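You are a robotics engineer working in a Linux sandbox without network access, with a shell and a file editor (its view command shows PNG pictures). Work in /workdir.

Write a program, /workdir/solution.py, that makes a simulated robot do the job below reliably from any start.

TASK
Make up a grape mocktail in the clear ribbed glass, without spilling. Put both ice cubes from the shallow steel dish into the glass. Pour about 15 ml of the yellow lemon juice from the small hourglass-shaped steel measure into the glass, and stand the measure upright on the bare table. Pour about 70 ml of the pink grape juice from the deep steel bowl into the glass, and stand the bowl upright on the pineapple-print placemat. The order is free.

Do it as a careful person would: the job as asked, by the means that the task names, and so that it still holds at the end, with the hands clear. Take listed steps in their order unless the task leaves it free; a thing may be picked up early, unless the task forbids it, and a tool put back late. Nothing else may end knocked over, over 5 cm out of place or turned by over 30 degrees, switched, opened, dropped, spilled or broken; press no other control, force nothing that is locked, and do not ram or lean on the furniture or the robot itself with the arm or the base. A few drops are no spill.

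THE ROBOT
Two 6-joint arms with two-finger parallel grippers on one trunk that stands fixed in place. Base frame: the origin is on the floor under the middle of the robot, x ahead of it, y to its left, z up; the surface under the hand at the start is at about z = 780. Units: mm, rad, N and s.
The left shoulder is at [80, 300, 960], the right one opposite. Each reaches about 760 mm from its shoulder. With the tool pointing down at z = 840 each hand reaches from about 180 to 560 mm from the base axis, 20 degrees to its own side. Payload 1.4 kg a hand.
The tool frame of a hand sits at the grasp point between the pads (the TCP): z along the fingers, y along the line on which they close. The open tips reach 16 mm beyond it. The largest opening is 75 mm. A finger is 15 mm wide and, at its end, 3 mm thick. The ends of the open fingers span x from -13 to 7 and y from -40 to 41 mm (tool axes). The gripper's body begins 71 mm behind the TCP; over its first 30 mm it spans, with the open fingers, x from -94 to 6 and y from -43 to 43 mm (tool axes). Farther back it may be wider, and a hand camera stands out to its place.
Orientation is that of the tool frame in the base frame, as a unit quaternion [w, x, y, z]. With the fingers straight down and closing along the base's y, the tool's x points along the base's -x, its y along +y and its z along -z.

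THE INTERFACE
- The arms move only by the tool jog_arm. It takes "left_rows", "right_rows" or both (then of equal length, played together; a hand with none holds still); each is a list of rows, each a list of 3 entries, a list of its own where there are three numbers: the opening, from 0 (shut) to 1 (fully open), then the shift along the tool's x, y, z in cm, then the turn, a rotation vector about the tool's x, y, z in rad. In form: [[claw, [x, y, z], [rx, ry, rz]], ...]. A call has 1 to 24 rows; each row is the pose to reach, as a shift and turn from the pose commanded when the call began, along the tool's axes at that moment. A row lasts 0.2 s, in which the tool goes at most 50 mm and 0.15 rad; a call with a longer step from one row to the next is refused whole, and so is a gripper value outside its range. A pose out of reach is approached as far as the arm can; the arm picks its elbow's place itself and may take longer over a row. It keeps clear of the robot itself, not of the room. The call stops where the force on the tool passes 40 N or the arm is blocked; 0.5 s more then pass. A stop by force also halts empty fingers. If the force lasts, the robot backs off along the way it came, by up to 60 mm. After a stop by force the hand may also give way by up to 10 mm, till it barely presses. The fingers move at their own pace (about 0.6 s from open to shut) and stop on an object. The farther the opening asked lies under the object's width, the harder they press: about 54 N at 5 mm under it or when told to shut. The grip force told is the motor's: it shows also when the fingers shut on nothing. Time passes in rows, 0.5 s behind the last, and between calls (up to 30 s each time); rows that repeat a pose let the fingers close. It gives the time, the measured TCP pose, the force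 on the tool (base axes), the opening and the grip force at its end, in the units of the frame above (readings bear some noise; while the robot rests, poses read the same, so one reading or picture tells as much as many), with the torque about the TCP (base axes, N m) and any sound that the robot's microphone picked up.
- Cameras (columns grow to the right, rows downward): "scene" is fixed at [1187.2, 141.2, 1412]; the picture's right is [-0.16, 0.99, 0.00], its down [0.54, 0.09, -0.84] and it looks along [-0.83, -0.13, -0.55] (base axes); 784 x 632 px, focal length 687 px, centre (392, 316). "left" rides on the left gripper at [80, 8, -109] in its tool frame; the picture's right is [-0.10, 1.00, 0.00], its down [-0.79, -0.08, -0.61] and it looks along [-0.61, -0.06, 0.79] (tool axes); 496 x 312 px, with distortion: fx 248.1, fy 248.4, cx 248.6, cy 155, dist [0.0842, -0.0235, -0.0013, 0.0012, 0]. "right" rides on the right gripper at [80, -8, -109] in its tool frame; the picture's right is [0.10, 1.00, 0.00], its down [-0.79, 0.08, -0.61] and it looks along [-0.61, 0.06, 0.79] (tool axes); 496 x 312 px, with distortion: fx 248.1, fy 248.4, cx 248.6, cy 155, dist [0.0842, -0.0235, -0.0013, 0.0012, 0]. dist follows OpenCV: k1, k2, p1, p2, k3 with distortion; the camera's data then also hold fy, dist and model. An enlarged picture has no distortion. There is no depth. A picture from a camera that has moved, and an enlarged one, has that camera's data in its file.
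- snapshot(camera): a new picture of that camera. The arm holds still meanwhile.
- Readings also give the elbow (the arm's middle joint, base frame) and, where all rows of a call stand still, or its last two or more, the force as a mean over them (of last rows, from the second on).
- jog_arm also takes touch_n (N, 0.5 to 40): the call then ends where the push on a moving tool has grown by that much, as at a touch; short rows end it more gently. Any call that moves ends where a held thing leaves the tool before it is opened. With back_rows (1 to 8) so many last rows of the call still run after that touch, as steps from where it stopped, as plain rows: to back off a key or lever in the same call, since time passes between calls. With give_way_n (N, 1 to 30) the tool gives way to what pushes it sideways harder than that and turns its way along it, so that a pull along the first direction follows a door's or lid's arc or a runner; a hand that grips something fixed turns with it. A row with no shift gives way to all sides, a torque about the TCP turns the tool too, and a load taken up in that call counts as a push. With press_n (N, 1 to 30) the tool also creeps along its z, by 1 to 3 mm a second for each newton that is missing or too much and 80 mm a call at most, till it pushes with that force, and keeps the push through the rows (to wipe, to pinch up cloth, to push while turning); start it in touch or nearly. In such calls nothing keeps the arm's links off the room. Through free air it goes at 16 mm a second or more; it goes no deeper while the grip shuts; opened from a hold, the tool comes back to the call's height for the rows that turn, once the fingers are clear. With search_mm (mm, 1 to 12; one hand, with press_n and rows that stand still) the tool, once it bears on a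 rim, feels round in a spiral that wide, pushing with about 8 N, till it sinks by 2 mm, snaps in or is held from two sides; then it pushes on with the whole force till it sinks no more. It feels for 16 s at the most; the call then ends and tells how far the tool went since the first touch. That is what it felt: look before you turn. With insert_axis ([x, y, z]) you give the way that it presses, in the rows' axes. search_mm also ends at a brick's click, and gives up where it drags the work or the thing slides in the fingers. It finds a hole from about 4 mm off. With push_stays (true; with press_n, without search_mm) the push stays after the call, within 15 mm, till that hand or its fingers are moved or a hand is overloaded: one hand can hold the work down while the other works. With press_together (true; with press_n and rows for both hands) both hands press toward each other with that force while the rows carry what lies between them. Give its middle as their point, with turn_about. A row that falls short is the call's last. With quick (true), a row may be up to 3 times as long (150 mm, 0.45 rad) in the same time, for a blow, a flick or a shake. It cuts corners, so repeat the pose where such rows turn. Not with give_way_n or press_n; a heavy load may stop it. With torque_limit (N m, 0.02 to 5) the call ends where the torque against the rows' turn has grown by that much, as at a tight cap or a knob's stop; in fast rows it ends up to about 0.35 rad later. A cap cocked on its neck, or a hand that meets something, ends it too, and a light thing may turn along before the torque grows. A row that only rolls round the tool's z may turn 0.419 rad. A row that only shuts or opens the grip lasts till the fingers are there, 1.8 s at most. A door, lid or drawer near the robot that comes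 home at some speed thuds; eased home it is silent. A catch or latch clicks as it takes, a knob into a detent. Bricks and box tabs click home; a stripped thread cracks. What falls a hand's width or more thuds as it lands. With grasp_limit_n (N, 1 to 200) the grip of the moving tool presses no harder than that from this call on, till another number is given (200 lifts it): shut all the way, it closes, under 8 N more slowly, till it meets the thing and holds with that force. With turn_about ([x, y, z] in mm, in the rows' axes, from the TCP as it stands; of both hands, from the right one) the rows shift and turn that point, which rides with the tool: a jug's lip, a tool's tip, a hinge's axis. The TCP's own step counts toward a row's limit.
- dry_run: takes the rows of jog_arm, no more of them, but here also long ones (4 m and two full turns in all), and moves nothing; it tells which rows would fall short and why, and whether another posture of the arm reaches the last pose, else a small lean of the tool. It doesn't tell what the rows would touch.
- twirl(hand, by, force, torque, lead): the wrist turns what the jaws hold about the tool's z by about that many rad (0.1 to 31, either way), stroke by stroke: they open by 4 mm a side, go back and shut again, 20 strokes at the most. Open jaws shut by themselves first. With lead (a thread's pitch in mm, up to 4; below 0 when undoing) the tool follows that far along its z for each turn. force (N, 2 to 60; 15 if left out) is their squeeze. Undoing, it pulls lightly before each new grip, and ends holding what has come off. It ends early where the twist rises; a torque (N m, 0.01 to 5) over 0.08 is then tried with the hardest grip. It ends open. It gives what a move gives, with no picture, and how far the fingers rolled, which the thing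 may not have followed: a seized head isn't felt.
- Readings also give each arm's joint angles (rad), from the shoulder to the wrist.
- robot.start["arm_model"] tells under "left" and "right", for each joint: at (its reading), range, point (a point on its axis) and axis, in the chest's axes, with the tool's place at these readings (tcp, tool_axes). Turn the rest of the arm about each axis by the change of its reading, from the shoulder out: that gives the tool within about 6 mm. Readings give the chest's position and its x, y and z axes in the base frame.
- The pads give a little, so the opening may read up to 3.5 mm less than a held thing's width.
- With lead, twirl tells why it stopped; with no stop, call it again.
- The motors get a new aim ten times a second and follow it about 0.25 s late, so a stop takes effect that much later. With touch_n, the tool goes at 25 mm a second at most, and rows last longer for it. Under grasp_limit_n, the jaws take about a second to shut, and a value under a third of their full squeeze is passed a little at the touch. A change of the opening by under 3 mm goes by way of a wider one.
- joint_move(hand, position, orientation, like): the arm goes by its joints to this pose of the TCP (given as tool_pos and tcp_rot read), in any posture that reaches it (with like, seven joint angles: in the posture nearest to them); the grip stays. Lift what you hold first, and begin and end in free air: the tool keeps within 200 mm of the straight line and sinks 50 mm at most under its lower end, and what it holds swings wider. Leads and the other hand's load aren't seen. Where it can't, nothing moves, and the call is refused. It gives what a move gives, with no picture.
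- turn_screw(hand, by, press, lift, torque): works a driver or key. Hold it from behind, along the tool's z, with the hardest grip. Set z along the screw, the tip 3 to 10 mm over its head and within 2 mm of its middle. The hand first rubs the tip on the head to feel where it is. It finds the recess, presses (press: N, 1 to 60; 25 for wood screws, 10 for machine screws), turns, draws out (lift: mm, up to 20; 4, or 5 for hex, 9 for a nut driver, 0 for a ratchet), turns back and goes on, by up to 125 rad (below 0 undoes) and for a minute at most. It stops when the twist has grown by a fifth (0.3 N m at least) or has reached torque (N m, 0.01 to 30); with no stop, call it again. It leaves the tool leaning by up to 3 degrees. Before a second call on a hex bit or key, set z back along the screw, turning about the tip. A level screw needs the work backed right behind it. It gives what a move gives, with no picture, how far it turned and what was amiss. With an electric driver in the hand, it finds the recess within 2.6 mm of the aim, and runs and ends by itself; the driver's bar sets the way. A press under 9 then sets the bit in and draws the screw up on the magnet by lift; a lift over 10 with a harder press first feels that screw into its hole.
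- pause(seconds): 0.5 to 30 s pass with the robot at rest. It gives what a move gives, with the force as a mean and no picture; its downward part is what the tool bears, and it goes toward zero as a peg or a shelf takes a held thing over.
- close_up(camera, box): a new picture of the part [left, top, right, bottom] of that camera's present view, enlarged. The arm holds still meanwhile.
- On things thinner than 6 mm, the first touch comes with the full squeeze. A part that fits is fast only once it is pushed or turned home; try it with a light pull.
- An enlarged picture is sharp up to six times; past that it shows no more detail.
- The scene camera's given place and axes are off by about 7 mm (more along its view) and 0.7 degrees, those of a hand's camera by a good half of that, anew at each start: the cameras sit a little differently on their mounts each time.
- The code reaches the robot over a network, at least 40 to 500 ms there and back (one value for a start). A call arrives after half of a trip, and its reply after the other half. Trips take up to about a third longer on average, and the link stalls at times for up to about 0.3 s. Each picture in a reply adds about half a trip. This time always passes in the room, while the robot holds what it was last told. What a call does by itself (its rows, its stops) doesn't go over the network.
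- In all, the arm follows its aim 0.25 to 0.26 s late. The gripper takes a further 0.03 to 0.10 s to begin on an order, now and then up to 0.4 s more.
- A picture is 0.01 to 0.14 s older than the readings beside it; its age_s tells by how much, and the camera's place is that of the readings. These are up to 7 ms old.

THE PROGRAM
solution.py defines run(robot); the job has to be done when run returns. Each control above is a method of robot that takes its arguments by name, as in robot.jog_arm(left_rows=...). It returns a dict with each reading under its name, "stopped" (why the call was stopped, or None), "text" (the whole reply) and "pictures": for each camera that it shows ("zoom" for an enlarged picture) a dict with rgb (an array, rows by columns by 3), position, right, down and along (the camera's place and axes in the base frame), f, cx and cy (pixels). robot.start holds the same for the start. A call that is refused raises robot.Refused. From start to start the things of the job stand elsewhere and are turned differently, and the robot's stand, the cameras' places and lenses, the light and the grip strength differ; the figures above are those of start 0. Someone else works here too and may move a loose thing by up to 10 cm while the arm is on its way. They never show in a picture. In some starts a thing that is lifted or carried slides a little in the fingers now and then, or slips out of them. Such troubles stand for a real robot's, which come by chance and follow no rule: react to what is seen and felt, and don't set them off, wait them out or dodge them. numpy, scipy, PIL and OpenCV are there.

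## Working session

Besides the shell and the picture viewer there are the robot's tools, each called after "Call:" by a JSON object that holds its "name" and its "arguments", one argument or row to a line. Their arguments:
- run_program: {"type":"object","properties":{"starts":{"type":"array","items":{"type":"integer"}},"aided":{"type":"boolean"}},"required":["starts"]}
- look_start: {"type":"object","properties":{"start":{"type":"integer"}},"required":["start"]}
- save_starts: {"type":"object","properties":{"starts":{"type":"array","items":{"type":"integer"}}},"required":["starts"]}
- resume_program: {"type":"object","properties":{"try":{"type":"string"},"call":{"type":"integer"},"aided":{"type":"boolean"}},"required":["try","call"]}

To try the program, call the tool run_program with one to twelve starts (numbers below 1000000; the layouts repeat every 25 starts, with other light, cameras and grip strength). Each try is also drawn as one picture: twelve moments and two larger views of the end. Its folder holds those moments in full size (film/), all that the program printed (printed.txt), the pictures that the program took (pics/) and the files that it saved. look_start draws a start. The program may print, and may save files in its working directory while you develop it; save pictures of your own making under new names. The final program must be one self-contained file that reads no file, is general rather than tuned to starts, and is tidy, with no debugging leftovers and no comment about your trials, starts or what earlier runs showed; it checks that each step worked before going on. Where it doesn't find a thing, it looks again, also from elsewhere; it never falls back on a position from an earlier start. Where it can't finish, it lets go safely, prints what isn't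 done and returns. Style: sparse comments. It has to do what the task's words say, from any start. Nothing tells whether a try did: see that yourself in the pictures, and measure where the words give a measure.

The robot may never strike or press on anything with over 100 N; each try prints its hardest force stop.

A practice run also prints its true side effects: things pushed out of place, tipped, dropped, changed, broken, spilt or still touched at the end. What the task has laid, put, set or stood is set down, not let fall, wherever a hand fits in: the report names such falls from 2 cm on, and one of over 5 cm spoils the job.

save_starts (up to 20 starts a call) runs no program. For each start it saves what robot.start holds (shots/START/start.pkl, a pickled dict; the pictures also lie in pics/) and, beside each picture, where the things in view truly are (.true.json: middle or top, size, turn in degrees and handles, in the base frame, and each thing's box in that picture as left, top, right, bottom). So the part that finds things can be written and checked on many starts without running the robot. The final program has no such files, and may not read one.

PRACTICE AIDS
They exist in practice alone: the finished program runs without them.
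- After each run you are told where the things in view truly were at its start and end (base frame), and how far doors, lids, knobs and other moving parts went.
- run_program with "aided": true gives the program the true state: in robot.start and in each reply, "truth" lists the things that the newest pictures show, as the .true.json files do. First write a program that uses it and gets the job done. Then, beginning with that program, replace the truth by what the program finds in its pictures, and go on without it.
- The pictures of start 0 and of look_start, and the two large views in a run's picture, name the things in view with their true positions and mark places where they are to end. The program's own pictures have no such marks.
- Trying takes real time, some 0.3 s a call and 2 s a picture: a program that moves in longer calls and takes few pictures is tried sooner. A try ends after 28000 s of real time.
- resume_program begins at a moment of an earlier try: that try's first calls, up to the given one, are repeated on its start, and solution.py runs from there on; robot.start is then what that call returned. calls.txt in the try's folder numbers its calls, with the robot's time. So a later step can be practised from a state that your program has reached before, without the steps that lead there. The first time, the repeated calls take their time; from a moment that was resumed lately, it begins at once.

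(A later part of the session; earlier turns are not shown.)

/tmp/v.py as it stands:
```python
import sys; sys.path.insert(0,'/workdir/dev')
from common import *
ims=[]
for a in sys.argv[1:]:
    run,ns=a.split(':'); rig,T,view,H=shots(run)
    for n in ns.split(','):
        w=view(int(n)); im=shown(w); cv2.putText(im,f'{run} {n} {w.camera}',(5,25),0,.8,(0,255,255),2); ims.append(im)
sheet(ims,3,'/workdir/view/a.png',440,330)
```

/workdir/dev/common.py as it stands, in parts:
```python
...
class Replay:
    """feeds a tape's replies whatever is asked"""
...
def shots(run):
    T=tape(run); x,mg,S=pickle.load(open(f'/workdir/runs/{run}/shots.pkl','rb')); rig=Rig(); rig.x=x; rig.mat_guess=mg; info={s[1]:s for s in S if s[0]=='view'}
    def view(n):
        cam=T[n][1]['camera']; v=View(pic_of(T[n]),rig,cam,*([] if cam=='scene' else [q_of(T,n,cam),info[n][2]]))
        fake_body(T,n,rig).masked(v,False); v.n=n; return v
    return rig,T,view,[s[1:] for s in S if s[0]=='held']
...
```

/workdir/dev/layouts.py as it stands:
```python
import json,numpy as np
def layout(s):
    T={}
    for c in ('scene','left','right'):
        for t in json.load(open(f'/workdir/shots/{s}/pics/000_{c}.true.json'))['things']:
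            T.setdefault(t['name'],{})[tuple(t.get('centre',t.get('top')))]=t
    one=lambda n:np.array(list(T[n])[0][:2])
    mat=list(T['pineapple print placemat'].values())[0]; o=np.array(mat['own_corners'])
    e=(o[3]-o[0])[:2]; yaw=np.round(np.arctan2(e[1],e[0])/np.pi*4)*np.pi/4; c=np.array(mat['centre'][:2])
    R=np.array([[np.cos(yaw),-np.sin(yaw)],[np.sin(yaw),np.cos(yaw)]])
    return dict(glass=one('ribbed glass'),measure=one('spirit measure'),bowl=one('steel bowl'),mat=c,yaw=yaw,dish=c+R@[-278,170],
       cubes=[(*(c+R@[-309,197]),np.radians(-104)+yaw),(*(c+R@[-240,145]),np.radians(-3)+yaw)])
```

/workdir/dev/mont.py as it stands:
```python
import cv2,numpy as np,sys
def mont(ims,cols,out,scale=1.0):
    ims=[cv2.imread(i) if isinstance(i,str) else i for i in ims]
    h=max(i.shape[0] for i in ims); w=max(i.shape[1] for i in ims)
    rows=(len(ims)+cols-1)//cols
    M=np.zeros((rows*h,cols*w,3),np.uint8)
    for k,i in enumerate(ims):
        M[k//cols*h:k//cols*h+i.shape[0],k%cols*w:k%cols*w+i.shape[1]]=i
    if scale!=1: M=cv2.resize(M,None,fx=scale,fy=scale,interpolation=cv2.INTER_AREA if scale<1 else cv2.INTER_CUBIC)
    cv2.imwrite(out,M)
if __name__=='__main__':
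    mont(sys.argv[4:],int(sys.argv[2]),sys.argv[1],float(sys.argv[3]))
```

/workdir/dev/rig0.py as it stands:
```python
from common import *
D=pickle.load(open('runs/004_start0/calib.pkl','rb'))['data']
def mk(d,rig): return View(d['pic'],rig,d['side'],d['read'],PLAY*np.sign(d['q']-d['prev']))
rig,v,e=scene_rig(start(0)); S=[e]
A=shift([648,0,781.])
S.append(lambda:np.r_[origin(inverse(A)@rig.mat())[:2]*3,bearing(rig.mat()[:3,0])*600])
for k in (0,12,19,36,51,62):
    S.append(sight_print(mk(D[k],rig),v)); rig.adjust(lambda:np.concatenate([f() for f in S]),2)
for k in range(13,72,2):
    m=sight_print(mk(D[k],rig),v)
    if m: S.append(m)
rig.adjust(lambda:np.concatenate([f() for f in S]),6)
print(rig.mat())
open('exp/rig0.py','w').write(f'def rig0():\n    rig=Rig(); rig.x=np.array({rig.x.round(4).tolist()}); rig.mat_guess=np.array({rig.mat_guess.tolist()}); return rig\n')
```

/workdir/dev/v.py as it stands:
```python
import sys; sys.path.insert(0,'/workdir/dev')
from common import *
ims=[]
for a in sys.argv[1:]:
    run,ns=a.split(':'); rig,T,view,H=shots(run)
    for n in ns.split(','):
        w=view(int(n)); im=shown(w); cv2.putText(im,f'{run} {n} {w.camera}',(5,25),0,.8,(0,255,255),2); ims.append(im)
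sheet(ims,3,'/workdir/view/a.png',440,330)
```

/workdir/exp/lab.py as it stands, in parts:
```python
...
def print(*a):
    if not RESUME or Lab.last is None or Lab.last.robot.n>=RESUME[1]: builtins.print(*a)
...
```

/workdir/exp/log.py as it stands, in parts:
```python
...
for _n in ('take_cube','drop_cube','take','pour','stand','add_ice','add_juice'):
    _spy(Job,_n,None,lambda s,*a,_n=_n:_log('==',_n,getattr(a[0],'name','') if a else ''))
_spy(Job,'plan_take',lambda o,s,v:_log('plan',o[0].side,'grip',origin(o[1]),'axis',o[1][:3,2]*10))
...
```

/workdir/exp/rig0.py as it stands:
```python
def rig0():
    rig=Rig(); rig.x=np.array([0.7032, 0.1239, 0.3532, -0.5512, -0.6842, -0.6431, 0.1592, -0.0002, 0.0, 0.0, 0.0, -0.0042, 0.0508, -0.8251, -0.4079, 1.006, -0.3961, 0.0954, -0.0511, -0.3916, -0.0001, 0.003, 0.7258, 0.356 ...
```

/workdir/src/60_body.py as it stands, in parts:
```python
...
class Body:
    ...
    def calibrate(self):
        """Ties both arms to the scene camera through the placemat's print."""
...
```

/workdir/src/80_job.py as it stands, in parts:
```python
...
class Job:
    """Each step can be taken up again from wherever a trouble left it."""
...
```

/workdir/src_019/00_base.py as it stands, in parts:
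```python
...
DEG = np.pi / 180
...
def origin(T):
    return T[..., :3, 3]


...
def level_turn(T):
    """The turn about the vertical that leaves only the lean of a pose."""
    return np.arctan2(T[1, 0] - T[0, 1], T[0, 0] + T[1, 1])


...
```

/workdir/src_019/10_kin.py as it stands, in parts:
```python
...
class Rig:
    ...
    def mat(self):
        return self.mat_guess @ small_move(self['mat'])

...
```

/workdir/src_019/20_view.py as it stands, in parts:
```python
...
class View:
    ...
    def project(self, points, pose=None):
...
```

Call:
{"name": "run_program", "arguments": {
  "starts": [29,30,31,32,33,34,35,36,37,38,39,40],
  "aided": true
}}

```text
start 29: the program ran to its end; ended at 402 s after 294 calls; force stops 0; side effects: none; picture: runs/024_start29/film.png
truly, at the start (base frame, mm): ice cube middle [389.0, 247.0, 792.0], turned -104.0 degrees; ribbed glass middle [428.0, 83.0, 838.0], turned -66.0 degrees; ice cube middle [458.0, 195.0, 792.0], turned -3.0 degrees; spirit measure middle [303.0, -164.0, 824.0], turned -66.0 degrees; dark wooden table top [720.0, 50.0, 780.0], turned -90.0 degrees; steel bowl middle [635.0, 159.0, 812.0], turned -39.0 degrees; pineapple print placemat middle [698.0, 50.0, 781.0], its own corners [[518.0, 310.0, 781.0], [518.0, -210.0, 781.0], [878.0, -210.0, 781.0], [878.0, 310.0, 781.0]], 100% lying open; ice dish middle [420.0, 220.0, 798.0], turned -90.0 degrees; black grape middle [574.0, 390.0, 791.0], turned -83.0 degrees; black grape middle [565.0, 414.0, 790.0], turned -174.0 degrees; black grape middle [560.0, 441.0, 791.0], turned 67.0 degrees; black grape middle [606.0, 386.0, 791.0], turned 39.0 degrees; black grape middle [578.0, 457.0, 790.0], turned 144.0 degrees;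 black grape middle [607.0, 419.0, 791.0], turned 119.0 degrees; grape dish middle [610.0, 425.0, 798.0], turned -90.0 degrees; black grape middle [605.0, 445.0, 790.0], turned -19.0 degrees
truly, at the end (base frame, mm): ice cube middle [435.0, 77.0, 836.0], turned -57.0 degrees; ribbed glass middle [428.0, 83.0, 838.0], turned -66.0 degrees; ice cube middle [426.0, 89.0, 816.0], turned 116.0 degrees; spirit measure middle [347.0, -135.0, 824.0], turned -56.0 degrees; dark wooden table top [720.0, 50.0, 780.0], turned -90.0 degrees; steel bowl middle [635.0, 158.0, 812.0], turned -36.0 degrees; pineapple print placemat middle [698.0, 50.0, 781.0], its own corners [[518.0, 310.0, 781.0], [518.0, -210.0, 781.0], [878.0, -210.0, 781.0], [878.0, 310.0, 781.0]], 100% lying open; lemon half middle [575.0, -495.0, 813.0], turned -90.0 degrees; black grape middle [560.0, 441.0, 791.0], turned 67.0 degrees; kitchen scale tare button middle [544.0, 615.0, 799.0], slid to -0.0 (shut 0.0, open 2.0); black grape middle [565.0, 414.0, 790.0], turned -174.0 degrees; black grape middle [578.0, 457.0, 790.0], turned 144.0 degrees; black grape middle [574.0, 390.0, 791.0], turned -83.0 degrees; lemon half middle [610.0, -565.0, 811.0], turned 10.0 degrees; black grape middle [600.0, 472.0, 790.0], turned 12.0 degrees; sugar spoon middle [608.0, 538.0, 784.0], turned 2.0 degrees
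truly, parts that move: kitchen scale tare button slides from 0 (shut) to 2 (open) mm: -0 at the start, -0 to -0 on the way, -0 at the end
fault 29 ('drop', 1, 0.3)
100 !! drop_cube the ice cube has slipped out

start 30: the program ran to its end; ended at 537 s after 327 calls; force stops 0; side effects: none; picture: runs/024_start30/film.png
truly, at the start (base frame, mm): ice cube middle [389.0, 347.0, 792.0], turned -104.0 degrees; ribbed glass middle [358.0, 170.0, 838.0], turned -152.0 degrees; ice cube middle [458.0, 295.0, 792.0], turned -3.0 degrees; spirit measure middle [308.0, -100.0, 824.0], turned 17.0 degrees; dark wooden table top [720.0, 150.0, 780.0], turned -90.0 degrees; steel bowl middle [736.0, 15.0, 812.0], turned -77.0 degrees; pineapple print placemat middle [698.0, 150.0, 781.0], its own corners [[518.0, 410.0, 781.0], [518.0, -110.0, 781.0], [878.0, -110.0, 781.0], [878.0, 410.0, 781.0]], 100% lying open; ice dish middle [420.0, 320.0, 798.0], turned -90.0 degrees; lemon half middle [575.0, -395.0, 813.0], turned -90.0 degrees; black grape middle [574.0, 490.0, 791.0], turned -83.0 degrees; black grape middle [565.0, 514.0, 790.0], turned -174.0 degrees; black grape middle [606.0, 486.0, 791.0], turned 39.0 degrees; black grape middle [560.0, 541.0, 791.0], turned 67.0 degrees; wooden board middle [630.0, -480.0, 788.0], turned -90.0 degrees; mint sprig middle [564.0, -556.0, 799.0], turned -105.0 degrees; black grape middle [607.0, 519.0, 791.0], turned 119.0 degrees
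truly, at the end (base frame, mm): ice cube middle [363.0, 165.0, 836.0], turned -92.0 degrees; ribbed glass middle [358.0, 170.0, 838.0], turned -152.0 degrees; spirit measure middle [338.0, -103.0, 824.0], turned 17.0 degrees; dark wooden table top [720.0, 150.0, 780.0], turned -90.0 degrees; steel bowl middle [720.0, 29.0, 812.0], turned -91.0 degrees; pineapple print placemat middle [698.0, 150.0, 781.0], its own corners [[518.0, 410.0, 781.0], [518.0, -110.0, 781.0], [878.0, -110.0, 781.0], [878.0, 410.0, 781.0]], 100% lying open; ice dish middle [420.0, 320.0, 798.0], turned -90.0 degrees; mint sprig middle [564.0, -556.0, 799.0], turned -105.0 degrees; lemon half middle [575.0, -395.0, 813.0], turned -90.0 degrees; black grape middle [560.0, 541.0, 791.0], turned 67.0 degrees; black grape middle [565.0, 514.0, 790.0], turned -174.0 degrees; black grape middle [574.0, 490.0, 791.0], turned -83.0 degrees; lemon half middle [610.0, -465.0, 811.0], turned 10.0 degrees; black grape middle [578.0, 557.0, 790.0], turned 144.0 degrees; black grape middle [606.0, 486.0, 791.0], turned 39.0 degrees; black grape middle [607.0, 519.0, 791.0], turned 119.0 degrees
truly, parts that move: blender speed dial turns from 0 (shut) to 120 (open) degrees: 0 at the start, 0 to 0 on the way, 0 at the end
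fault 30 ('drop', 1, 0.55)
97 !! drop_cube the ice cube has slipped out
181 !! come_above the glass has been moved
211 !! come_above the glass has been moved
247 !! come_above the glass has been moved

start 31: the program ran to its end; ended at 847 s after 603 calls; force stops 0; side effects: none; picture: runs/024_start31/film.png
truly, at the start (base frame, mm): ice cube middle [339.0, 397.0, 792.0], turned -104.0 degrees; ribbed glass middle [315.0, 188.0, 838.0], turned -45.0 degrees; ice cube middle [408.0, 345.0, 792.0], turned -3.0 degrees; spirit measure middle [239.0, -37.0, 824.0], turned 71.0 degrees; dark wooden table top [670.0, 200.0, 780.0], turned -90.0 degrees; steel bowl middle [684.0, 158.0, 812.0], turned 129.0 degrees; pineapple print placemat middle [648.0, 200.0, 781.0], its own corners [[468.0, 460.0, 781.0], [468.0, -60.0, 781.0], [828.0, -60.0, 781.0], [828.0, 460.0, 781.0]], 100% lying open; ice dish middle [370.0, 370.0, 798.0], turned -90.0 degrees; lemon half middle [525.0, -345.0, 813.0], turned -90.0 degrees; lemon half middle [615.0, -350.0, 814.0], turned -40.0 degrees; wooden board middle [580.0, -430.0, 788.0], turned -90.0 degrees; mint sprig middle [514.0, -506.0, 799.0], turned -105.0 degrees; black grape middle [524.0, 540.0, 791.0], turned -83.0 degrees; mint sprig middle [580.0, -511.0, 799.0], turned -80.0 degrees; black grape middle [556.0, 536.0, 791.0], turned 39.0 degrees; black grape middle [515.0, 564.0, 790.0], turned -174.0 degrees
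truly, at the end (base frame, mm): ribbed glass middle [315.0, 188.0, 838.0], turned -45.0 degrees; ice cube middle [323.0, 191.0, 835.0], turned -159.0 degrees; spirit measure middle [297.0, -21.0, 824.0], turned 83.0 degrees; dark wooden table top [670.0, 200.0, 780.0], turned -90.0 degrees; steel bowl middle [684.0, 157.0, 812.0], turned 133.0 degrees; pineapple print placemat middle [648.0, 200.0, 781.0], its own corners [[468.0, 460.0, 781.0], [468.0, -60.0, 781.0], [828.0, -60.0, 781.0], [828.0, 460.0, 781.0]], 100% lying open; ice dish middle [370.0, 370.0, 798.0], turned -90.0 degrees; mint sprig middle [514.0, -506.0, 799.0], turned -105.0 degrees; black grape middle [524.0, 540.0, 791.0], turned -83.0 degrees; black grape middle [515.0, 564.0, 790.0], turned -174.0 degrees; black grape middle [510.0, 591.0, 791.0], turned 67.0 degrees; lemon half middle [525.0, -345.0, 813.0], turned -90.0 degrees; lemon half middle [560.0, -415.0, 811.0], turned 10.0 degrees; black grape middle [556.0, 536.0, 791.0], turned 39.0 degrees; black grape middle [528.0, 607.0, 790.0], turned 144.0 degrees; black grape middle [557.0, 569.0, 791.0], turned 119.0 degrees
truly, parts that move: blender speed dial turns from 0 (shut) to 120 (open) degrees: 0 at the start, 0 to 0 on the way, 0 at the end; left table drawer slides from 0 (shut) to 320 (open) mm: 0 at the start, 0 to 0 on the way, 0 at the end
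fault 31 ('drop', 2, 0.75)
128 !! drop_cube the ice cube has slipped out
188 !! stray_cubes an ice cube is not to be seen
236 !! stray_cubes an ice cube is not to be seen
268 !! take_cube the fingers did not get hold of the ice cube
421 !! take_cube an ice cube has been moved
464 !! take_cube an ice cube has been moved
495 !! take_cube an ice cube is out of reach
529 !! take_cube an ice cube is out of reach
569 !! take_cube an ice cube is out of reach
598 !! take_cube an ice cube is out of reach
Not done: putting both ice cubes into the glass (an ice cube is out of reach).

start 32: the program ran to its end; ended at 1034 s after 629 calls; force stops 0; side effects: none; picture: runs/024_start32/film.png
truly, at the start (base frame, mm): ice cube middle [389.0, 147.0, 792.0], turned -104.0 degrees; ribbed glass middle [409.0, -108.0, 838.0], turned -79.0 degrees; ice cube middle [458.0, 95.0, 792.0], turned -3.0 degrees; spirit measure middle [485.0, -209.0, 824.0], turned 116.0 degrees; dark wooden table top [720.0, -50.0, 780.0], turned -90.0 degrees; steel bowl middle [654.0, -70.0, 812.0], turned 156.0 degrees; pineapple print placemat middle [698.0, -50.0, 781.0], its own corners [[518.0, 210.0, 781.0], [518.0, -310.0, 781.0], [878.0, -310.0, 781.0], [878.0, 210.0, 781.0]], 100% lying open; black grape middle [560.0, 341.0, 791.0], turned 67.0 degrees; black grape middle [565.0, 314.0, 790.0], turned -174.0 degrees; black grape middle [574.0, 290.0, 791.0], turned -83.0 degrees; ice dish middle [420.0, 120.0, 798.0], turned -90.0 degrees; black grape middle [578.0, 357.0, 790.0], turned 144.0 degrees; black grape middle [606.0, 286.0, 791.0], turned 39.0 degrees; black grape middle [607.0, 319.0, 791.0], turned 119.0 degrees; black grape middle [605.0, 345.0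, 790.0], turned -19.0 degrees; grape dish middle [610.0, 325.0, 798.0], turned -90.0 degrees
truly, at the end (base frame, mm): ribbed glass middle [409.0, -108.0, 838.0], turned -79.0 degrees; spirit measure middle [454.0, -193.0, 824.0], turned 118.0 degrees; dark wooden table top [720.0, -50.0, 780.0], turned -90.0 degrees; steel bowl middle [656.0, -69.0, 812.0], turned 158.0 degrees; pineapple print placemat middle [698.0, -50.0, 781.0], its own corners [[518.0, 210.0, 781.0], [518.0, -310.0, 781.0], [878.0, -310.0, 781.0], [878.0, 210.0, 781.0]], 100% lying open; kitchen scale tare button middle [544.0, 515.0, 799.0], slid to -0.0 (shut 0.0, open 2.0); lemon half middle [575.0, -595.0, 813.0], turned -90.0 degrees; black grape middle [560.0, 341.0, 791.0], turned 67.0 degrees; sugar spoon middle [608.0, 438.0, 784.0], turned 2.0 degrees; black grape middle [578.0, 357.0, 790.0], turned 144.0 degrees; black grape middle [565.0, 314.0, 790.0], turned -174.0 degrees; black grape middle [600.0, 372.0, 790.0], turned 12.0 degrees; black grape middle [605.0, 345.0, 790.0], turned -19.0 degrees; kitchen scale middle [630.0, 570.0, 789.0], turned -90.0 degrees; black grape middle [574.0, 290.0, 791.0], turned -83.0 degrees; grape dish middle [610.0, 325.0, 798.0], turned -90.0 degrees
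truly, parts that move: kitchen scale tare button slides from 0 (shut) to 2 (open) mm: -0 at the start, -0 to -0 on the way, -0 at the end
fault 32 ('drop', 1, 1.0)
100 !! drop_cube the ice cube has slipped out
206 !! take_cube the fingers did not get hold of the ice cube
259 !! stray_cubes an ice cube is not to be seen
326 !! take_cube the fingers did not get hold of the ice cube
503 !! stray_cubes an ice cube is not to be seen
539 !! take_cube the fingers did not get hold of the ice cube
579 !! take_cube the fingers did not get hold of the ice cube
625 !! stray_cubes an ice cube is not to be seen
Not done: putting both ice cubes into the glass (an ice cube is not to be seen).

start 33: the program ran to its end; ended at 510 s after 289 calls; force stops 0; side effects: none; picture: runs/024_start33/film.png
truly, at the start (base frame, mm): ice cube middle [339.0, 147.0, 792.0], turned -104.0 degrees; ribbed glass middle [396.0, -190.0, 838.0], turned -52.0 degrees; ice cube middle [408.0, 95.0, 792.0], turned -3.0 degrees; spirit measure middle [414.0, -367.0, 824.0], turned -162.0 degrees; dark wooden table top [670.0, -50.0, 780.0], turned -90.0 degrees; steel bowl middle [650.0, 79.0, 812.0], turned 97.0 degrees; pineapple print placemat middle [648.0, -50.0, 781.0], its own corners [[468.0, 210.0, 781.0], [468.0, -310.0, 781.0], [828.0, -310.0, 781.0], [828.0, 210.0, 781.0]], 100% lying open; black grape middle [515.0, 314.0, 790.0], turned -174.0 degrees; black grape middle [510.0, 341.0, 791.0], turned 67.0 degrees; black grape middle [524.0, 290.0, 791.0], turned -83.0 degrees; black grape middle [528.0, 357.0, 790.0], turned 144.0 degrees; black grape middle [556.0, 286.0, 791.0], turned 39.0 degrees; black grape middle [557.0, 319.0, 791.0], turned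 119.0 degrees; grape dish middle [560.0, 325.0, 798.0], turned -90.0 degrees; black grape middle [555.0, 345.0, 790.0], turned -19.0 degrees; black grape middle [550.0, 372.0, 790.0], turned 12.0 degrees
truly, at the end (base frame, mm): ribbed glass middle [396.0, -190.0, 838.0], turned -52.0 degrees; spirit measure middle [400.0, -367.0, 824.0], turned -164.0 degrees; dark wooden table top [670.0, -50.0, 780.0], turned -90.0 degrees; steel bowl middle [652.0, 80.0, 812.0], turned 93.0 degrees; pineapple print placemat middle [648.0, -50.0, 781.0], its own corners [[468.0, 210.0, 781.0], [468.0, -310.0, 781.0], [828.0, -310.0, 781.0], [828.0, 210.0, 781.0]], 100% lying open; lemon half middle [525.0, -595.0, 813.0], turned -90.0 degrees; black grape middle [510.0, 341.0, 791.0], turned 67.0 degrees; black grape middle [528.0, 357.0, 790.0], turned 144.0 degrees; black grape middle [550.0, 372.0, 790.0], turned 12.0 degrees; black grape middle [515.0, 314.0, 790.0], turned -174.0 degrees; black grape middle [555.0, 345.0, 790.0], turned -19.0 degrees; black grape middle [524.0, 290.0, 791.0], turned -83.0 degrees; black grape middle [582.0, 367.0, 791.0], turned -5.0 degrees; grape dish middle [560.0, 325.0, 798.0], turned -90.0 degrees; black grape middle [557.0, 319.0, 791.0], turned 119.0 degrees; lemon half middle [560.0, -665.0, 811.0], turned 10.0 degrees
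truly, parts that move: kitchen scale tare button slides from 0 (shut) to 2 (open) mm: -0 at the start, -0 to -0 on the way, -0 at the end
fault 33 ('drop', 2, 0.0)
125 !! drop_cube the ice cube has slipped out

start 34: the program ran to its end; ended at 419 s after 258 calls; force stops 0; side effects: none; picture: runs/024_start34/film.png
truly, at the start (base frame, mm): ice cube middle [389.0, 147.0, 792.0], turned -104.0 degrees; ribbed glass middle [388.0, -141.0, 838.0], turned -57.0 degrees; ice cube middle [458.0, 95.0, 792.0], turned -3.0 degrees; spirit measure middle [516.0, -348.0, 824.0], turned 2.0 degrees; dark wooden table top [720.0, -50.0, 780.0], turned -90.0 degrees; steel bowl middle [647.0, 38.0, 812.0], turned 38.0 degrees; pineapple print placemat middle [698.0, -50.0, 781.0], its own corners [[518.0, 210.0, 781.0], [518.0, -310.0, 781.0], [878.0, -310.0, 781.0], [878.0, 210.0, 781.0]], 100% lying open; black grape middle [560.0, 341.0, 791.0], turned 67.0 degrees; black grape middle [565.0, 314.0, 790.0], turned -174.0 degrees; black grape middle [574.0, 290.0, 791.0], turned -83.0 degrees; ice dish middle [420.0, 120.0, 798.0], turned -90.0 degrees; black grape middle [578.0, 357.0, 790.0], turned 144.0 degrees; black grape middle [606.0, 286.0, 791.0], turned 39.0 degrees; black grape middle [607.0, 319.0, 791.0], turned 119.0 degrees; black grape middle [605.0, 345.0, 790.0], turned -19.0 degrees; grape dish middle [610.0, 325.0, 798.0], turned -90.0 degrees
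truly, at the end (base frame, mm): ice cube middle [387.0, -148.0, 818.0], turned 60.0 degrees; ribbed glass middle [388.0, -141.0, 838.0], turned -57.0 degrees; ice cube middle [396.0, -137.0, 837.0], turned -65.0 degrees; spirit measure middle [441.0, -394.0, 824.0], turned -12.0 degrees; dark wooden table top [720.0, -50.0, 780.0], turned -90.0 degrees; steel bowl middle [648.0, 37.0, 812.0], turned 39.0 degrees; pineapple print placemat middle [698.0, -50.0, 781.0], its own corners [[518.0, 210.0, 781.0], [518.0, -310.0, 781.0], [878.0, -310.0, 781.0], [878.0, 210.0, 781.0]], 100% lying open; lemon half middle [575.0, -595.0, 813.0], turned -90.0 degrees; lemon half middle [610.0, -665.0, 811.0], turned 10.0 degrees; lemon half middle [665.0, -600.0, 814.0], turned -40.0 degrees; mint sprig middle [564.0, -756.0, 799.0], turned -105.0 degrees; wooden board middle [630.0, -680.0, 788.0], turned -90.0 degrees; ice dish middle [420.0, 120.0, 798.0], turned -90.0 degrees
truly, parts that move: kitchen scale tare button slides from 0 (shut) to 2 (open) mm: -0 at the start, -0 to -0 on the way, -0 at the end
fault 34 ('off', 'drop_cube', 'glass')
84 !! come_above the glass has been moved

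start 35: the program crashed; ended at 741 s after 456 calls; force stops 0; side effects: glass tipped; glass was pushed out of place; juice bowl is still touched; picture: runs/024_start35/film.png
truly, at the start (base frame, mm): ice cube middle [389.0, 147.0, 792.0], turned -104.0 degrees; ribbed glass middle [374.0, -122.0, 838.0], turned -9.0 degrees; ice cube middle [458.0, 95.0, 792.0], turned -3.0 degrees; spirit measure middle [379.0, -274.0, 824.0], turned -12.0 degrees; dark wooden table top [720.0, -50.0, 780.0], turned -90.0 degrees; steel bowl middle [728.0, -177.0, 812.0], turned 170.0 degrees; pineapple print placemat middle [698.0, -50.0, 781.0], its own corners [[518.0, 210.0, 781.0], [518.0, -310.0, 781.0], [878.0, -310.0, 781.0], [878.0, 210.0, 781.0]], 100% lying open; black grape middle [560.0, 341.0, 791.0], turned 67.0 degrees; black grape middle [565.0, 314.0, 790.0], turned -174.0 degrees; black grape middle [574.0, 290.0, 791.0], turned -83.0 degrees; ice dish middle [420.0, 120.0, 798.0], turned -90.0 degrees; black grape middle [578.0, 357.0, 790.0], turned 144.0 degrees; black grape middle [606.0, 286.0, 791.0], turned 39.0 degrees; black grape middle [607.0, 319.0, 791.0], turned 119.0 degrees; black grape middle [605.0, 345.0, 790.0], turned -19.0 degrees; grape dish middle [610.0, 325.0, 798.0], turned -90.0 degrees
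truly, at the end (base frame, mm): ice cube middle [389.0, 147.0, 792.0], turned -104.0 degrees; ribbed glass middle [287.0, -102.0, 809.0], turned 61.0 degrees; ice cube middle [458.0, 95.0, 792.0], turned -3.0 degrees; spirit measure middle [379.0, -274.0, 824.0], turned -12.0 degrees; dark wooden table top [720.0, -50.0, 780.0], turned -90.0 degrees; steel bowl middle [376.0, -155.0, 926.0], turned -103.0 degrees; pineapple print placemat middle [698.0, -50.0, 781.0], its own corners [[518.0, 210.0, 781.0], [518.0, -310.0, 781.0], [878.0, -310.0, 781.0], [878.0, 210.0, 781.0]], 100% lying open; ice dish middle [420.0, 120.0, 798.0], turned -90.0 degrees; lemon half middle [575.0, -595.0, 813.0], turned -90.0 degrees
truly, parts that move: right table drawer slides from 0 (shut) to 320 (open) mm: 0 at the start, 0 to 0 on the way, 0 at the end; kitchen scale tare button slides from 0 (shut) to 2 (open) mm: -0 at the start, -0 to -0 on the way, -0 at the end
fault 35 ('off', 'pour', 'glass')
66 !! search the glass is not to be seen standing anywhere
97 !! search the measure is not to be seen standing anywhere
114 !! search the measure is not to be seen standing anywhere
131 !! search the measure is not to be seen standing anywhere
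149 !! search the measure is not to be seen standing anywhere
177 !! take_cube the fingers did not get hold of the ice cube
199 !! take_cube the fingers did not get hold of the ice cube
219 !! take_cube the fingers did not get hold of the ice cube
241 !! take_cube the fingers did not get hold of the ice cube
265 !! search the measure is not to be seen standing anywhere
284 !! search the measure is not to be seen standing anywhere
303 !! search the measure is not to be seen standing anywhere
326 !! search the measure is not to be seen standing anywhere
428 !! search the glass is not to be seen standing anywhere
437 !! regard the bowl is not to be seen in the hand
446 !! regard the bowl is not to be seen in the hand
455 !! regard the bowl is not to be seen in the hand
Traceback (most recent call last):
  File "solution.py", line 1842, in run
    _run(Tape(robot,*RESUME))
    ~~~~^^^^^^^^^^^^^^^^^^^^^
  File "solution.py", line 1759, in run
    _run0(robot)
    ~~~~~^^^^^^^
  File "solution.py", line 1707, in run
    troubles = {task: job.attempt(*steps[task]) for task in [*steps, *steps]}
                      ~~~~~~~~~~~^^^^^^^^^^^^^^
  File "solution.py", line 1673, in attempt
    return step(*arguments)
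  File "solution.py", line 1688, in clear_hands
    self.let_go()
    ~~~~~~~~~~~^^
  File "solution.py", line 1681, in let_go
    self.stand(self.held, even_unseen=True)
    ~~~~~~~~~~^^^^^^^^^^^^^^^^^^^^^^^^^^^^^
  File "solution.py", line 1725, in g
    if before: before(*a,**k)
               ~~~~~~^^^^^^^^
TypeError: <lambda>() got an unexpected keyword argument 'even_unseen'

start 36: the program ran to its end; ended at 414 s after 265 calls; force stops 0; side effects: none; picture: runs/024_start36/film.png
truly, at the start (base frame, mm): ice cube middle [339.0, 197.0, 792.0], turned -104.0 degrees; ribbed glass middle [401.0, -112.0, 838.0], turned -57.0 degrees; ice cube middle [408.0, 145.0, 792.0], turned -3.0 degrees; spirit measure middle [419.0, -298.0, 824.0], turned 6.0 degrees; dark wooden table top [670.0, 0.0, 780.0], turned -90.0 degrees; steel bowl middle [765.0, 78.0, 812.0], turned -87.0 degrees; pineapple print placemat middle [648.0, 0.0, 781.0], its own corners [[468.0, 260.0, 781.0], [468.0, -260.0, 781.0], [828.0, -260.0, 781.0], [828.0, 260.0, 781.0]], 100% lying open; ice dish middle [370.0, 170.0, 798.0], turned -90.0 degrees; black grape middle [524.0, 340.0, 791.0], turned -83.0 degrees; black grape middle [515.0, 364.0, 790.0], turned -174.0 degrees; black grape middle [510.0, 391.0, 791.0], turned 67.0 degrees; black grape middle [556.0, 336.0, 791.0], turned 39.0 degrees; black grape middle [528.0, 407.0, 790.0], turned 144.0 degrees; black grape middle [557.0, 369.0, 791.0], turned 119.0 degrees; grape dish middle [560.0, 375.0, 798.0], turned -90.0 degrees; black grape middle [555.0, 395.0, 790.0], turned -19.0 degrees
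truly, at the end (base frame, mm): ribbed glass middle [401.0, -112.0, 838.0], turned -57.0 degrees; spirit measure middle [390.0, -296.0, 824.0], turned 6.0 degrees; dark wooden table top [670.0, 0.0, 780.0], turned -90.0 degrees; steel bowl middle [736.0, 76.0, 812.0], turned -76.0 degrees; pineapple print placemat middle [648.0, 0.0, 781.0], its own corners [[468.0, 260.0, 781.0], [468.0, -260.0, 781.0], [828.0, -260.0, 781.0], [828.0, 260.0, 781.0]], 100% lying open; kitchen scale tare button middle [494.0, 565.0, 799.0], slid to -0.0 (shut 0.0, open 2.0); lemon half middle [525.0, -545.0, 813.0], turned -90.0 degrees; black grape middle [510.0, 391.0, 791.0], turned 67.0 degrees; black grape middle [528.0, 407.0, 790.0], turned 144.0 degrees; sugar spoon middle [558.0, 488.0, 784.0], turned 2.0 degrees; black grape middle [515.0, 364.0, 790.0], turned -174.0 degrees; black grape middle [550.0, 422.0, 790.0], turned 12.0 degrees; black grape middle [524.0, 340.0, 791.0], turned -83.0 degrees; black grape middle [555.0, 395.0, 790.0], turned -19.0 degrees; lemon half middle [560.0, -615.0, 811.0], turned 10.0 degrees; grape dish middle [560.0, 375.0, 798.0], turned -90.0 degrees
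truly, parts that move: kitchen scale tare button slides from 0 (shut) to 2 (open) mm: -0 at the start, -0 to -0 on the way, -0 at the end; blender speed dial turns from 0 (shut) to 120 (open) degrees: 0 at the start, 0 to 0 on the way, 0 at the end; blender paddle turns from 0 (shut) to 180 (open) degrees: -0 at the start, -0 to -0 on the way, -0 at the end
fault 36 ('off', 'pour', 'glass')
165 !! come_above the glass has been moved
223 !! come_above the glass has been moved

start 37: the program ran to its end; ended at 439 s after 287 calls; force stops 0; side effects: none; picture: runs/024_start37/film.png
truly, at the start (base frame, mm): ice cube middle [389.0, 147.0, 792.0], turned -104.0 degrees; ribbed glass middle [400.0, -41.0, 838.0], turned 125.0 degrees; ice cube middle [458.0, 95.0, 792.0], turned -3.0 degrees; spirit measure middle [479.0, -172.0, 824.0], turned -126.0 degrees; dark wooden table top [720.0, -50.0, 780.0], turned -90.0 degrees; steel bowl middle [684.0, -154.0, 812.0], turned 110.0 degrees; pineapple print placemat middle [698.0, -50.0, 781.0], its own corners [[518.0, 210.0, 781.0], [518.0, -310.0, 781.0], [878.0, -310.0, 781.0], [878.0, 210.0, 781.0]], 100% lying open; black grape middle [560.0, 341.0, 791.0], turned 67.0 degrees; black grape middle [565.0, 314.0, 790.0], turned -174.0 degrees; black grape middle [574.0, 290.0, 791.0], turned -83.0 degrees; ice dish middle [420.0, 120.0, 798.0], turned -90.0 degrees; black grape middle [578.0, 357.0, 790.0], turned 144.0 degrees; black grape middle [606.0, 286.0, 791.0], turned 39.0 degrees; black grape middle [607.0, 319.0, 791.0], turned 119.0 degrees; black grape middle [605.0, 345.0, 790.0], turned -19.0 degrees; grape dish middle [610.0, 325.0, 798.0], turned -90.0 degrees
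truly, at the end (base frame, mm): ribbed glass middle [400.0, -41.0, 838.0], turned 125.0 degrees; ice cube middle [395.0, -34.0, 836.0], turned -51.0 degrees; spirit measure middle [466.0, -172.0, 824.0], turned -124.0 degrees; dark wooden table top [720.0, -50.0, 780.0], turned -90.0 degrees; steel bowl middle [686.0, -155.0, 812.0], turned 93.0 degrees; pineapple print placemat middle [698.0, -50.0, 781.0], its own corners [[518.0, 210.0, 781.0], [518.0, -310.0, 781.0], [878.0, -310.0, 781.0], [878.0, 210.0, 781.0]], 100% lying open; kitchen scale tare button middle [544.0, 515.0, 799.0], slid to -0.0 (shut 0.0, open 2.0); lemon half middle [575.0, -595.0, 813.0], turned -90.0 degrees; black grape middle [560.0, 341.0, 791.0], turned 67.0 degrees; sugar spoon middle [608.0, 438.0, 784.0], turned 2.0 degrees; black grape middle [578.0, 357.0, 790.0], turned 144.0 degrees; black grape middle [565.0, 314.0, 790.0], turned -174.0 degrees; black grape middle [600.0, 372.0, 790.0], turned 12.0 degrees; black grape middle [605.0, 345.0, 790.0], turned -19.0 degrees; kitchen scale middle [630.0, 570.0, 789.0], turned -90.0 degrees; black grape middle [574.0, 290.0, 791.0], turned -83.0 degrees
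truly, parts that move: kitchen scale tare button slides from 0 (shut) to 2 (open) mm: -0 at the start, -0 to -0 on the way, -0 at the end; blender speed dial turns from 0 (shut) to 120 (open) degrees: 0 at the start, 0 to 0 on the way, 0 at the end
fault 37 ('off', 'take', None)
144 !! come_above the measure has been moved
220 !! come_above the bowl has been moved

start 38: the program ran to its end; ended at 420 s after 302 calls; force stops 0; side effects: none; picture: runs/024_start38/film.png
truly, at the start (base frame, mm): ice cube middle [661.0, 253.0, 792.0], turned -149.0 degrees; ribbed glass middle [514.0, 117.0, 838.0], turned 79.0 degrees; ice cube middle [674.0, 168.0, 792.0], turned -48.0 degrees; spirit measure middle [443.0, -35.0, 824.0], turned 109.0 degrees; dark wooden table top [757.0, -120.0, 780.0], turned -135.0 degrees; steel bowl middle [631.0, -123.0, 812.0], turned 56.0 degrees; pineapple print placemat middle [741.0, -105.0, 781.0], its own corners [[798.0, 206.0, 781.0], [430.0, -161.0, 781.0], [684.0, -416.0, 781.0], [1052.0, -48.0, 781.0]], 100% lying open; lemon half middle [269.0, -403.0, 813.0], turned -135.0 degrees; lemon half middle [329.0, -470.0, 814.0], turned -85.0 degrees; lemon half middle [244.0, -477.0, 811.0], turned -35.0 degrees; right table drawer middle [351.0, -153.0, 679.0], slid to 0.0 (shut 0.0, open 320.0); wooden board middle [247.0, -502.0, 788.0], turned -135.0 degrees; wooden muddler middle [583.0, -481.0, 796.0], turned -131.0 degrees; ice dish middle [665.0, 212.0, 798.0], turned -135.0 degrees; mint sprig middle [147.0, -510.0, 799.0], turned -150.0 degrees; left table drawer middle [790.0, 285.0, 679.0], slid to 0.0 (shut 0.0, open 320.0)
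truly, at the end (base frame, mm): ribbed glass middle [514.0, 117.0, 838.0], turned 79.0 degrees; spirit measure middle [442.0, -36.0, 824.0], turned 106.0 degrees; dark wooden table top [757.0, -120.0, 780.0], turned -135.0 degrees; steel bowl middle [632.0, -122.0, 812.0], turned 58.0 degrees; pineapple print placemat middle [741.0, -105.0, 781.0], its own corners [[798.0, 206.0, 781.0], [430.0, -161.0, 781.0], [684.0, -416.0, 781.0], [1052.0, -48.0, 781.0]], 100% lying open; lemon half middle [329.0, -470.0, 814.0], turned -85.0 degrees; lid middle [311.0, -693.0, 990.0], turned -135.0 degrees; lemon half middle [244.0, -477.0, 811.0], turned -35.0 degrees; lemon half middle [269.0, -403.0, 813.0], turned -135.0 degrees; wooden board middle [247.0, -502.0, 788.0], turned -135.0 degrees; soda water bottle middle [311.0, -693.0, 886.0], turned -135.0 degrees; lemon reamer middle [435.0, -605.0, 817.0], turned -135.0 degrees; mint sprig middle [147.0, -510.0, 799.0], turned -150.0 degrees; lid middle [403.0, -799.0, 1008.0], turned -135.0 degrees; wooden muddler middle [583.0, -481.0, 796.0], turned -131.0 degrees; lemonade bottle middle [403.0, -799.0, 896.0], turned -135.0 degrees
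truly, parts that move: right table drawer slides from 0 (shut) to 320 (open) mm: 0 at the start, 0 to 0 on the way, 0 at the end; left table drawer slides from 0 (shut) to 320 (open) mm: 0 at the start, 0 to 0 on the way, 0 at the end
fault 38 ('off', 'take', None)
151 !! come_above the measure has been moved
231 !! come_above the bowl has been moved

start 39: the program ran to its end; ended at 455 s after 271 calls; force stops 0; side effects: none; picture: runs/024_start39/film.png
truly, at the start (base frame, mm): ice cube middle [389.0, 47.0, 792.0], turned -104.0 degrees; ribbed glass middle [366.0, -195.0, 838.0], turned 168.0 degrees; ice cube middle [458.0, -5.0, 792.0], turned -3.0 degrees; spirit measure middle [424.0, -412.0, 824.0], turned -36.0 degrees; dark wooden table top [720.0, -150.0, 780.0], turned -90.0 degrees; steel bowl middle [694.0, -16.0, 812.0], turned 108.0 degrees; pineapple print placemat middle [698.0, -150.0, 781.0], its own corners [[518.0, 110.0, 781.0], [518.0, -410.0, 781.0], [878.0, -410.0, 781.0], [878.0, 110.0, 781.0]], 100% lying open; black grape middle [560.0, 241.0, 791.0], turned 67.0 degrees; kitchen scale tare button middle [544.0, 415.0, 799.0], slid to -0.0 (shut 0.0, open 2.0); black grape middle [578.0, 257.0, 790.0], turned 144.0 degrees; black grape middle [565.0, 214.0, 790.0], turned -174.0 degrees; sugar spoon middle [608.0, 338.0, 784.0], turned 2.0 degrees; black grape middle [600.0, 272.0, 790.0], turned 12.0 degrees; black grape middle [574.0, 190.0, 791.0], turned -83.0 degrees; black grape middle [605.0, 245.0, 790.0], turned -19.0 degrees; grape dish middle [610.0, 225.0, 798.0], turned -90.0 degrees
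truly, at the end (base frame, mm): ribbed glass middle [335.0, -239.0, 838.0], turned 170.0 degrees; spirit measure middle [442.0, -414.0, 824.0], turned -39.0 degrees; dark wooden table top [720.0, -150.0, 780.0], turned -90.0 degrees; steel bowl middle [695.0, -15.0, 812.0], turned 116.0 degrees; pineapple print placemat middle [698.0, -150.0, 781.0], its own corners [[518.0, 110.0, 781.0], [518.0, -410.0, 781.0], [878.0, -410.0, 781.0], [878.0, 110.0, 781.0]], 100% lying open; kitchen scale tare button middle [544.0, 415.0, 799.0], slid to -0.0 (shut 0.0, open 2.0); kitchen scale middle [630.0, 470.0, 789.0], turned -90.0 degrees; lemon half middle [575.0, -695.0, 813.0], turned -90.0 degrees; sugar spoon middle [608.0, 338.0, 784.0], turned 2.0 degrees; black grape middle [560.0, 241.0, 791.0], turned 67.0 degrees; black grape middle [578.0, 257.0, 790.0], turned 144.0 degrees; black grape middle [600.0, 272.0, 790.0], turned 12.0 degrees; black grape middle [565.0, 214.0, 790.0], turned -174.0 degrees; black grape middle [605.0, 245.0, 790.0], turned -19.0 degrees; black grape middle [632.0, 267.0, 791.0], turned -5.0 degrees; lemon half middle [610.0, -765.0, 811.0], turned 10.0 degrees
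truly, parts that move: kitchen scale tare button slides from 0 (shut) to 2 (open) mm: -0 at the start, -0 to -0 on the way, -0 at the end
fault 39 ('stop',)
88 !! come_above the ice dish has been moved

start 40: the program ran to its end; ended at 466 s after 271 calls; force stops 0; side effects: none; picture: runs/024_start40/film.png
truly, at the start (base frame, mm): ice cube middle [389.0, 247.0, 792.0], turned -104.0 degrees; ribbed glass middle [410.0, 61.0, 838.0], turned -2.0 degrees; ice cube middle [458.0, 195.0, 792.0], turned -3.0 degrees; spirit measure middle [328.0, -111.0, 824.0], turned 32.0 degrees; dark wooden table top [720.0, 50.0, 780.0], turned -90.0 degrees; steel bowl middle [622.0, -80.0, 812.0], turned 149.0 degrees; pineapple print placemat middle [698.0, 50.0, 781.0], its own corners [[518.0, 310.0, 781.0], [518.0, -210.0, 781.0], [878.0, -210.0, 781.0], [878.0, 310.0, 781.0]], 100% lying open; ice dish middle [420.0, 220.0, 798.0], turned -90.0 degrees; black grape middle [574.0, 390.0, 791.0], turned -83.0 degrees; black grape middle [565.0, 414.0, 790.0], turned -174.0 degrees; black grape middle [560.0, 441.0, 791.0], turned 67.0 degrees; black grape middle [606.0, 386.0, 791.0], turned 39.0 degrees; black grape middle [578.0, 457.0, 790.0], turned 144.0 degrees; black grape middle [607.0, 419.0, 791.0], turned 119.0 degrees; grape dish middle [610.0, 425.0, 798.0], turned -90.0 degrees; lemon half middle [575.0, -495.0, 813.0], turned -90.0 degrees
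truly, at the end (base frame, mm): ribbed glass middle [410.0, 61.0, 838.0], turned -2.0 degrees; ice cube middle [404.0, 66.0, 836.0], turned -131.0 degrees; spirit measure middle [358.0, -96.0, 824.0], turned 36.0 degrees; dark wooden table top [720.0, 50.0, 780.0], turned -90.0 degrees; steel bowl middle [623.0, -79.0, 812.0], turned 148.0 degrees; pineapple print placemat middle [698.0, 50.0, 781.0], its own corners [[518.0, 310.0, 781.0], [518.0, -210.0, 781.0], [878.0, -210.0, 781.0], [878.0, 310.0, 781.0]], 100% lying open; lemon half middle [575.0, -495.0, 813.0], turned -90.0 degrees; black grape middle [560.0, 441.0, 791.0], turned 67.0 degrees; kitchen scale tare button middle [544.0, 615.0, 799.0], slid to -0.0 (shut 0.0, open 2.0); black grape middle [565.0, 414.0, 790.0], turned -174.0 degrees; black grape middle [578.0, 457.0, 790.0], turned 144.0 degrees; black grape middle [574.0, 390.0, 791.0], turned -83.0 degrees; black grape middle [600.0, 472.0, 790.0], turned 12.0 degrees; lemon half middle [610.0, -565.0, 811.0], turned 10.0 degrees; sugar spoon middle [608.0, 538.0, 784.0], turned 2.0 degrees; black grape middle [605.0, 445.0, 790.0], turned -19.0 degrees
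truly, parts that move: kitchen scale tare button slides from 0 (shut) to 2 (open) mm: -0 at the start, -0 to -0 on the way, -0 at the end; blender speed dial turns from 0 (shut) to 120 (open) degrees: 0 at the start, 0 to 0 on the way, 0 at the end
fault 40 ('off', 'take_cube', 'dish')
68 !! come_above the ice dish has been moved
```

```bash
cd /workdir; export OMP_NUM_THREADS=1; sed -i "s/lambda s,\*a,_n=_n:_log/lambda s,*a,_n=_n,**k:_log/" exp/log.py; for r in runs/01[89]_* runs/020_* runs/024_*; do echo -n "${r#*start}:$(grep calibrated $r/log.txt | awk '{print $5"/"$6}') "; done; echo; awk '$1<=100' runs/024_start35/log.txt | sed 's/\.0\([],]\)/\1/g; s/  */ /g' | cut -c1-110 | head -30; python - <<'E'
import sys; sys.path.insert(0,'/workdir/dev')
from common import *
rig,T,view,H=shots('024_start35')
for k in rig.part: print(k,rig.x[rig.part[k]])
print(origin(rig.mat()),level_turn(rig.mat())/DEG,origin(rig.mat_guess),level_turn(rig.mat_guess)/DEG)
print([(n,T[n][1]['camera'][0]) for n in range(1,62) if 'camera' in T[n][1]])
E
```

```text
0:14/14 1:26/14 2:16/14 3:43/14 4:12/16 5:36/14 6:35/14 7:25/14 10:34/14 11:19/14 12:14/14 14:18/14 15:17/14 16:16/14 17:19/14 7:25/14 8:21/14 9:23/15 13:27/17 18:16/14 19:32/14 20:17/15 21:19/14 22:14/14 23:14/16 24:25/14 25:11/14 26:24/14 27:21/14 28:39/15 29:17/17 30:26/14 31:30/14 32:30/15 33:24/14 34:19/14 35:360/14 36:21/14 37:7/14 38:28/15 39:27/14 40:17/14 
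 43 107 calibrated chi 360 14
 43 107 search glass
 45 107 fit glass scene 45 [-1.3 0.6 0. ] 0.82 shown 1.0
 46 113 elsewhere right True
 47 113 fit glass right 47 [ 8.4 -0.4 0. ] 0.17 shown 1.0
 48 115 elsewhere right True
 49 115 fit glass right 49 [-0.9 -3.2 0. ] 0.18 shown 1.0
 50 115 fit glass scene 50 [3.7 3.6 0. ] 0.03 shown 1.0
 52 123 elsewhere left True
 53 123 fit glass left 53 [-1.1 -1.3 0. ] 0.07 shown 1.0
 55 130 elsewhere right True
 57 130 fit glass scene 57 [-0.4 0.5 0. ] 0.18 shown 1.0
 58 135 elsewhere right True
 59 135 fit glass right 59 [1.7 1.1 0. ] 0.16 shown 1.0
 60 135 fit glass scene 60 [ 5.8 -6.3 0. ] 0.29 shown 1.0
 62 141 elsewhere left True
 63 141 fit glass left 63 [1.3 9.3 0. ] 0.06 shown 1.0
 65 147 elsewhere right True
 66 149 elsewhere right True
 66 149 !! search Trouble the glass is not to be seen standing anywhere ['search']
 66 149 search glass
 68 149 fit glass scene 68 [-1.2 0.6 0. ] 0.82 shown 1.0
 69 154 elsewhere right True
 70 154 fit glass right 70 [ 2. -4.9 0. ] 0.57 shown 1.0
 70 154 locate glass [ 371.6 -113.2 895. ] [([374, -122, 838], 0)]
 70 154 search ice dish
 72 154 fit ice dish scene 72 [-3.6 -0.3 0. ] 0.80 shown 1.0
 74 163 elsewhere left True
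 75 163 fit ice dish left 75 [-1.1 -2.8 0. ] 0.87 shown 1.0
 75 163 locate ice dish [418.4 132.5 816. ] [([420, 120, 798], 0)]
scene [ 0.69 -0.14 -0.09 -0.95  1.05  0.78]
mat [ 0.1   0.29  0.    0.    0.   -0.14]
trunk [-1.8  -1.37  0.34]
leftfoot [ 0.18  3.56  0.66  3.    0.06 -0.16]
leftzero [-1.28  2.34 -1.4  -0.31 -0.59  1.14]
leftmount [0.3  0.47 0.64 0.82 0.04 0.15]
rightfoot [ 0.12 -4.01  2.32 -3.13 -0.43  0.24]
rightzero [  1.92  12.2  -10.47   1.94  -0.14   3.3 ]
rightmount [-0.92  0.22 -0.89  0.43  1.3   2.28]
[694.76 -40.25 781.  ] -0.6793841885018292 [690. -55. 781.] 0.0
[(3, 's'), (6, 's'), (7, 's'), (10, 'l'), (13, 'l'), (16, 'l'), (18, 'l'), (20, 'l'), (22, 'l'), (24, 'l'), (27, 'r'), (30, 'r'), (32, 'r'), (35, 'r'), (37, 'r'), (40, 'r'), (42, 'r'), (44, 's'), (45, 's'), (47, 'r'), (49, 'r'), (50, 's'), (53, 'l'), (56, 'r'), (57, 's'), (59, 'r'), (60, 's')]
```

```bash
cd /workdir; export OMP_NUM_THREADS=1; cat > dev/t34.py <<'E'
from common import *
import common
_sp=common.sight_print; _sg=common.sighting; last={}
def sg(view,spots,pixels,w):
    last.update(n=len(pixels),off=view.project(spots())-pixels,ext=np.ptp(spots(),axis=0)[:2]); return _sg(view,spots,pixels,w)
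S=[]
def sp(view,scene):
    last.clear(); chi=(view.rig.x**2).sum(); s=_sp(view,scene)
    print(R.n,view.camera,'chi before %.0f'%chi,'rms so far',np.round([np.sqrt((m()**2).mean()) for m in S[-7:]],1),*( ['n',last['n'],'off',last['off'].mean(0),'ext',last['ext'].round()] if last else ['none']))
    if s: S.append(s)
    return s
common.sight_print=sp; common.sighting=sg
for run in sys.argv[1:]:
    R=Replay(run); j=Job(R); S.clear()
    try: j.body.calibrate()
    except AssertionError as e: print(e)
    print('chi',(j.rig.x**2).sum(),np.round([np.sqrt((m()**2).mean()) for m in S],1))
E
python dev/t34.py 024_start35; python dev/v.py 024_start35:7,27,30,32,35,37,40,42
```

```text
10 left chi before 1 rms so far [] n 144 off [ 5.2 -8. ] ext [218. 500.]
13 left chi before 4 rms so far [0.1] n 84 off [-6.02 -0.63] ext [256. 256.]
16 left chi before 6 rms so far [0.1 0.1] n 81 off [ 1.85 -0.19] ext [220. 476.]
18 left chi before 7 rms so far [0.1 0.1 0.2] n 94 off [ 0.37 -0.21] ext [262. 427.]
20 left chi before 7 rms so far [0.1 0.1 0.2 0.1] n 82 off [-0.96  1.74] ext [156. 252.]
22 left chi before 7 rms so far [0.1 0.2 0.2 0.2 0.2] n 130 off [ 1.01 -0.62] ext [261. 421.]
24 left chi before 8 rms so far [0.1 0.1 0.2 0.2 0.2 0.1] n 95 off [0.48 0.3 ] ext [220. 375.]
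27 right chi before 9 rms so far [0.1 0.1 0.2 0.2 0.2 0.1 0.2] n 115 off [-37.35  10.98] ext [239. 284.]
30 right chi before 35 rms so far [0.2 0.2 0.2 0.2 0.2 0.2 0.1] n 97 off [-30.14 -14.83] ext [268. 493.]
32 right chi before 75 rms so far [0.2 0.2 0.2 0.2 0.2 0.3 0.7] n 53 off [-9.39 12.09] ext [300. 240.]
35 right chi before 81 rms so far [0.2 0.2 0.2 0.2 0.4 0.5 3.2] n 118 off [14.1  11.22] ext [209. 513.]
37 right chi before 205 rms so far [0.2 0.2 0.2 0.5 0.6 3.6 0.7] n 23 off [37.81 28.14] ext [ 58. 118.]
40 right chi before 218 rms so far [0.2 0.2 0.5 0.6 3.7 0.6 7.6] n 99 off [ 19.46 -17.55] ext [294. 296.]
42 right chi before 349 rms so far [0.2 1.5 1.5 2.1 0.9 2.  1.5] n 57 off [ 3.88 -3.72] ext [326. 217.]
chi 359.9450509233861 [0.1 0.2 0.2 0.2 0.2 0.2 0.2 1.6 1.7 2.2 0.8 2.1 1.3 0.8]
```

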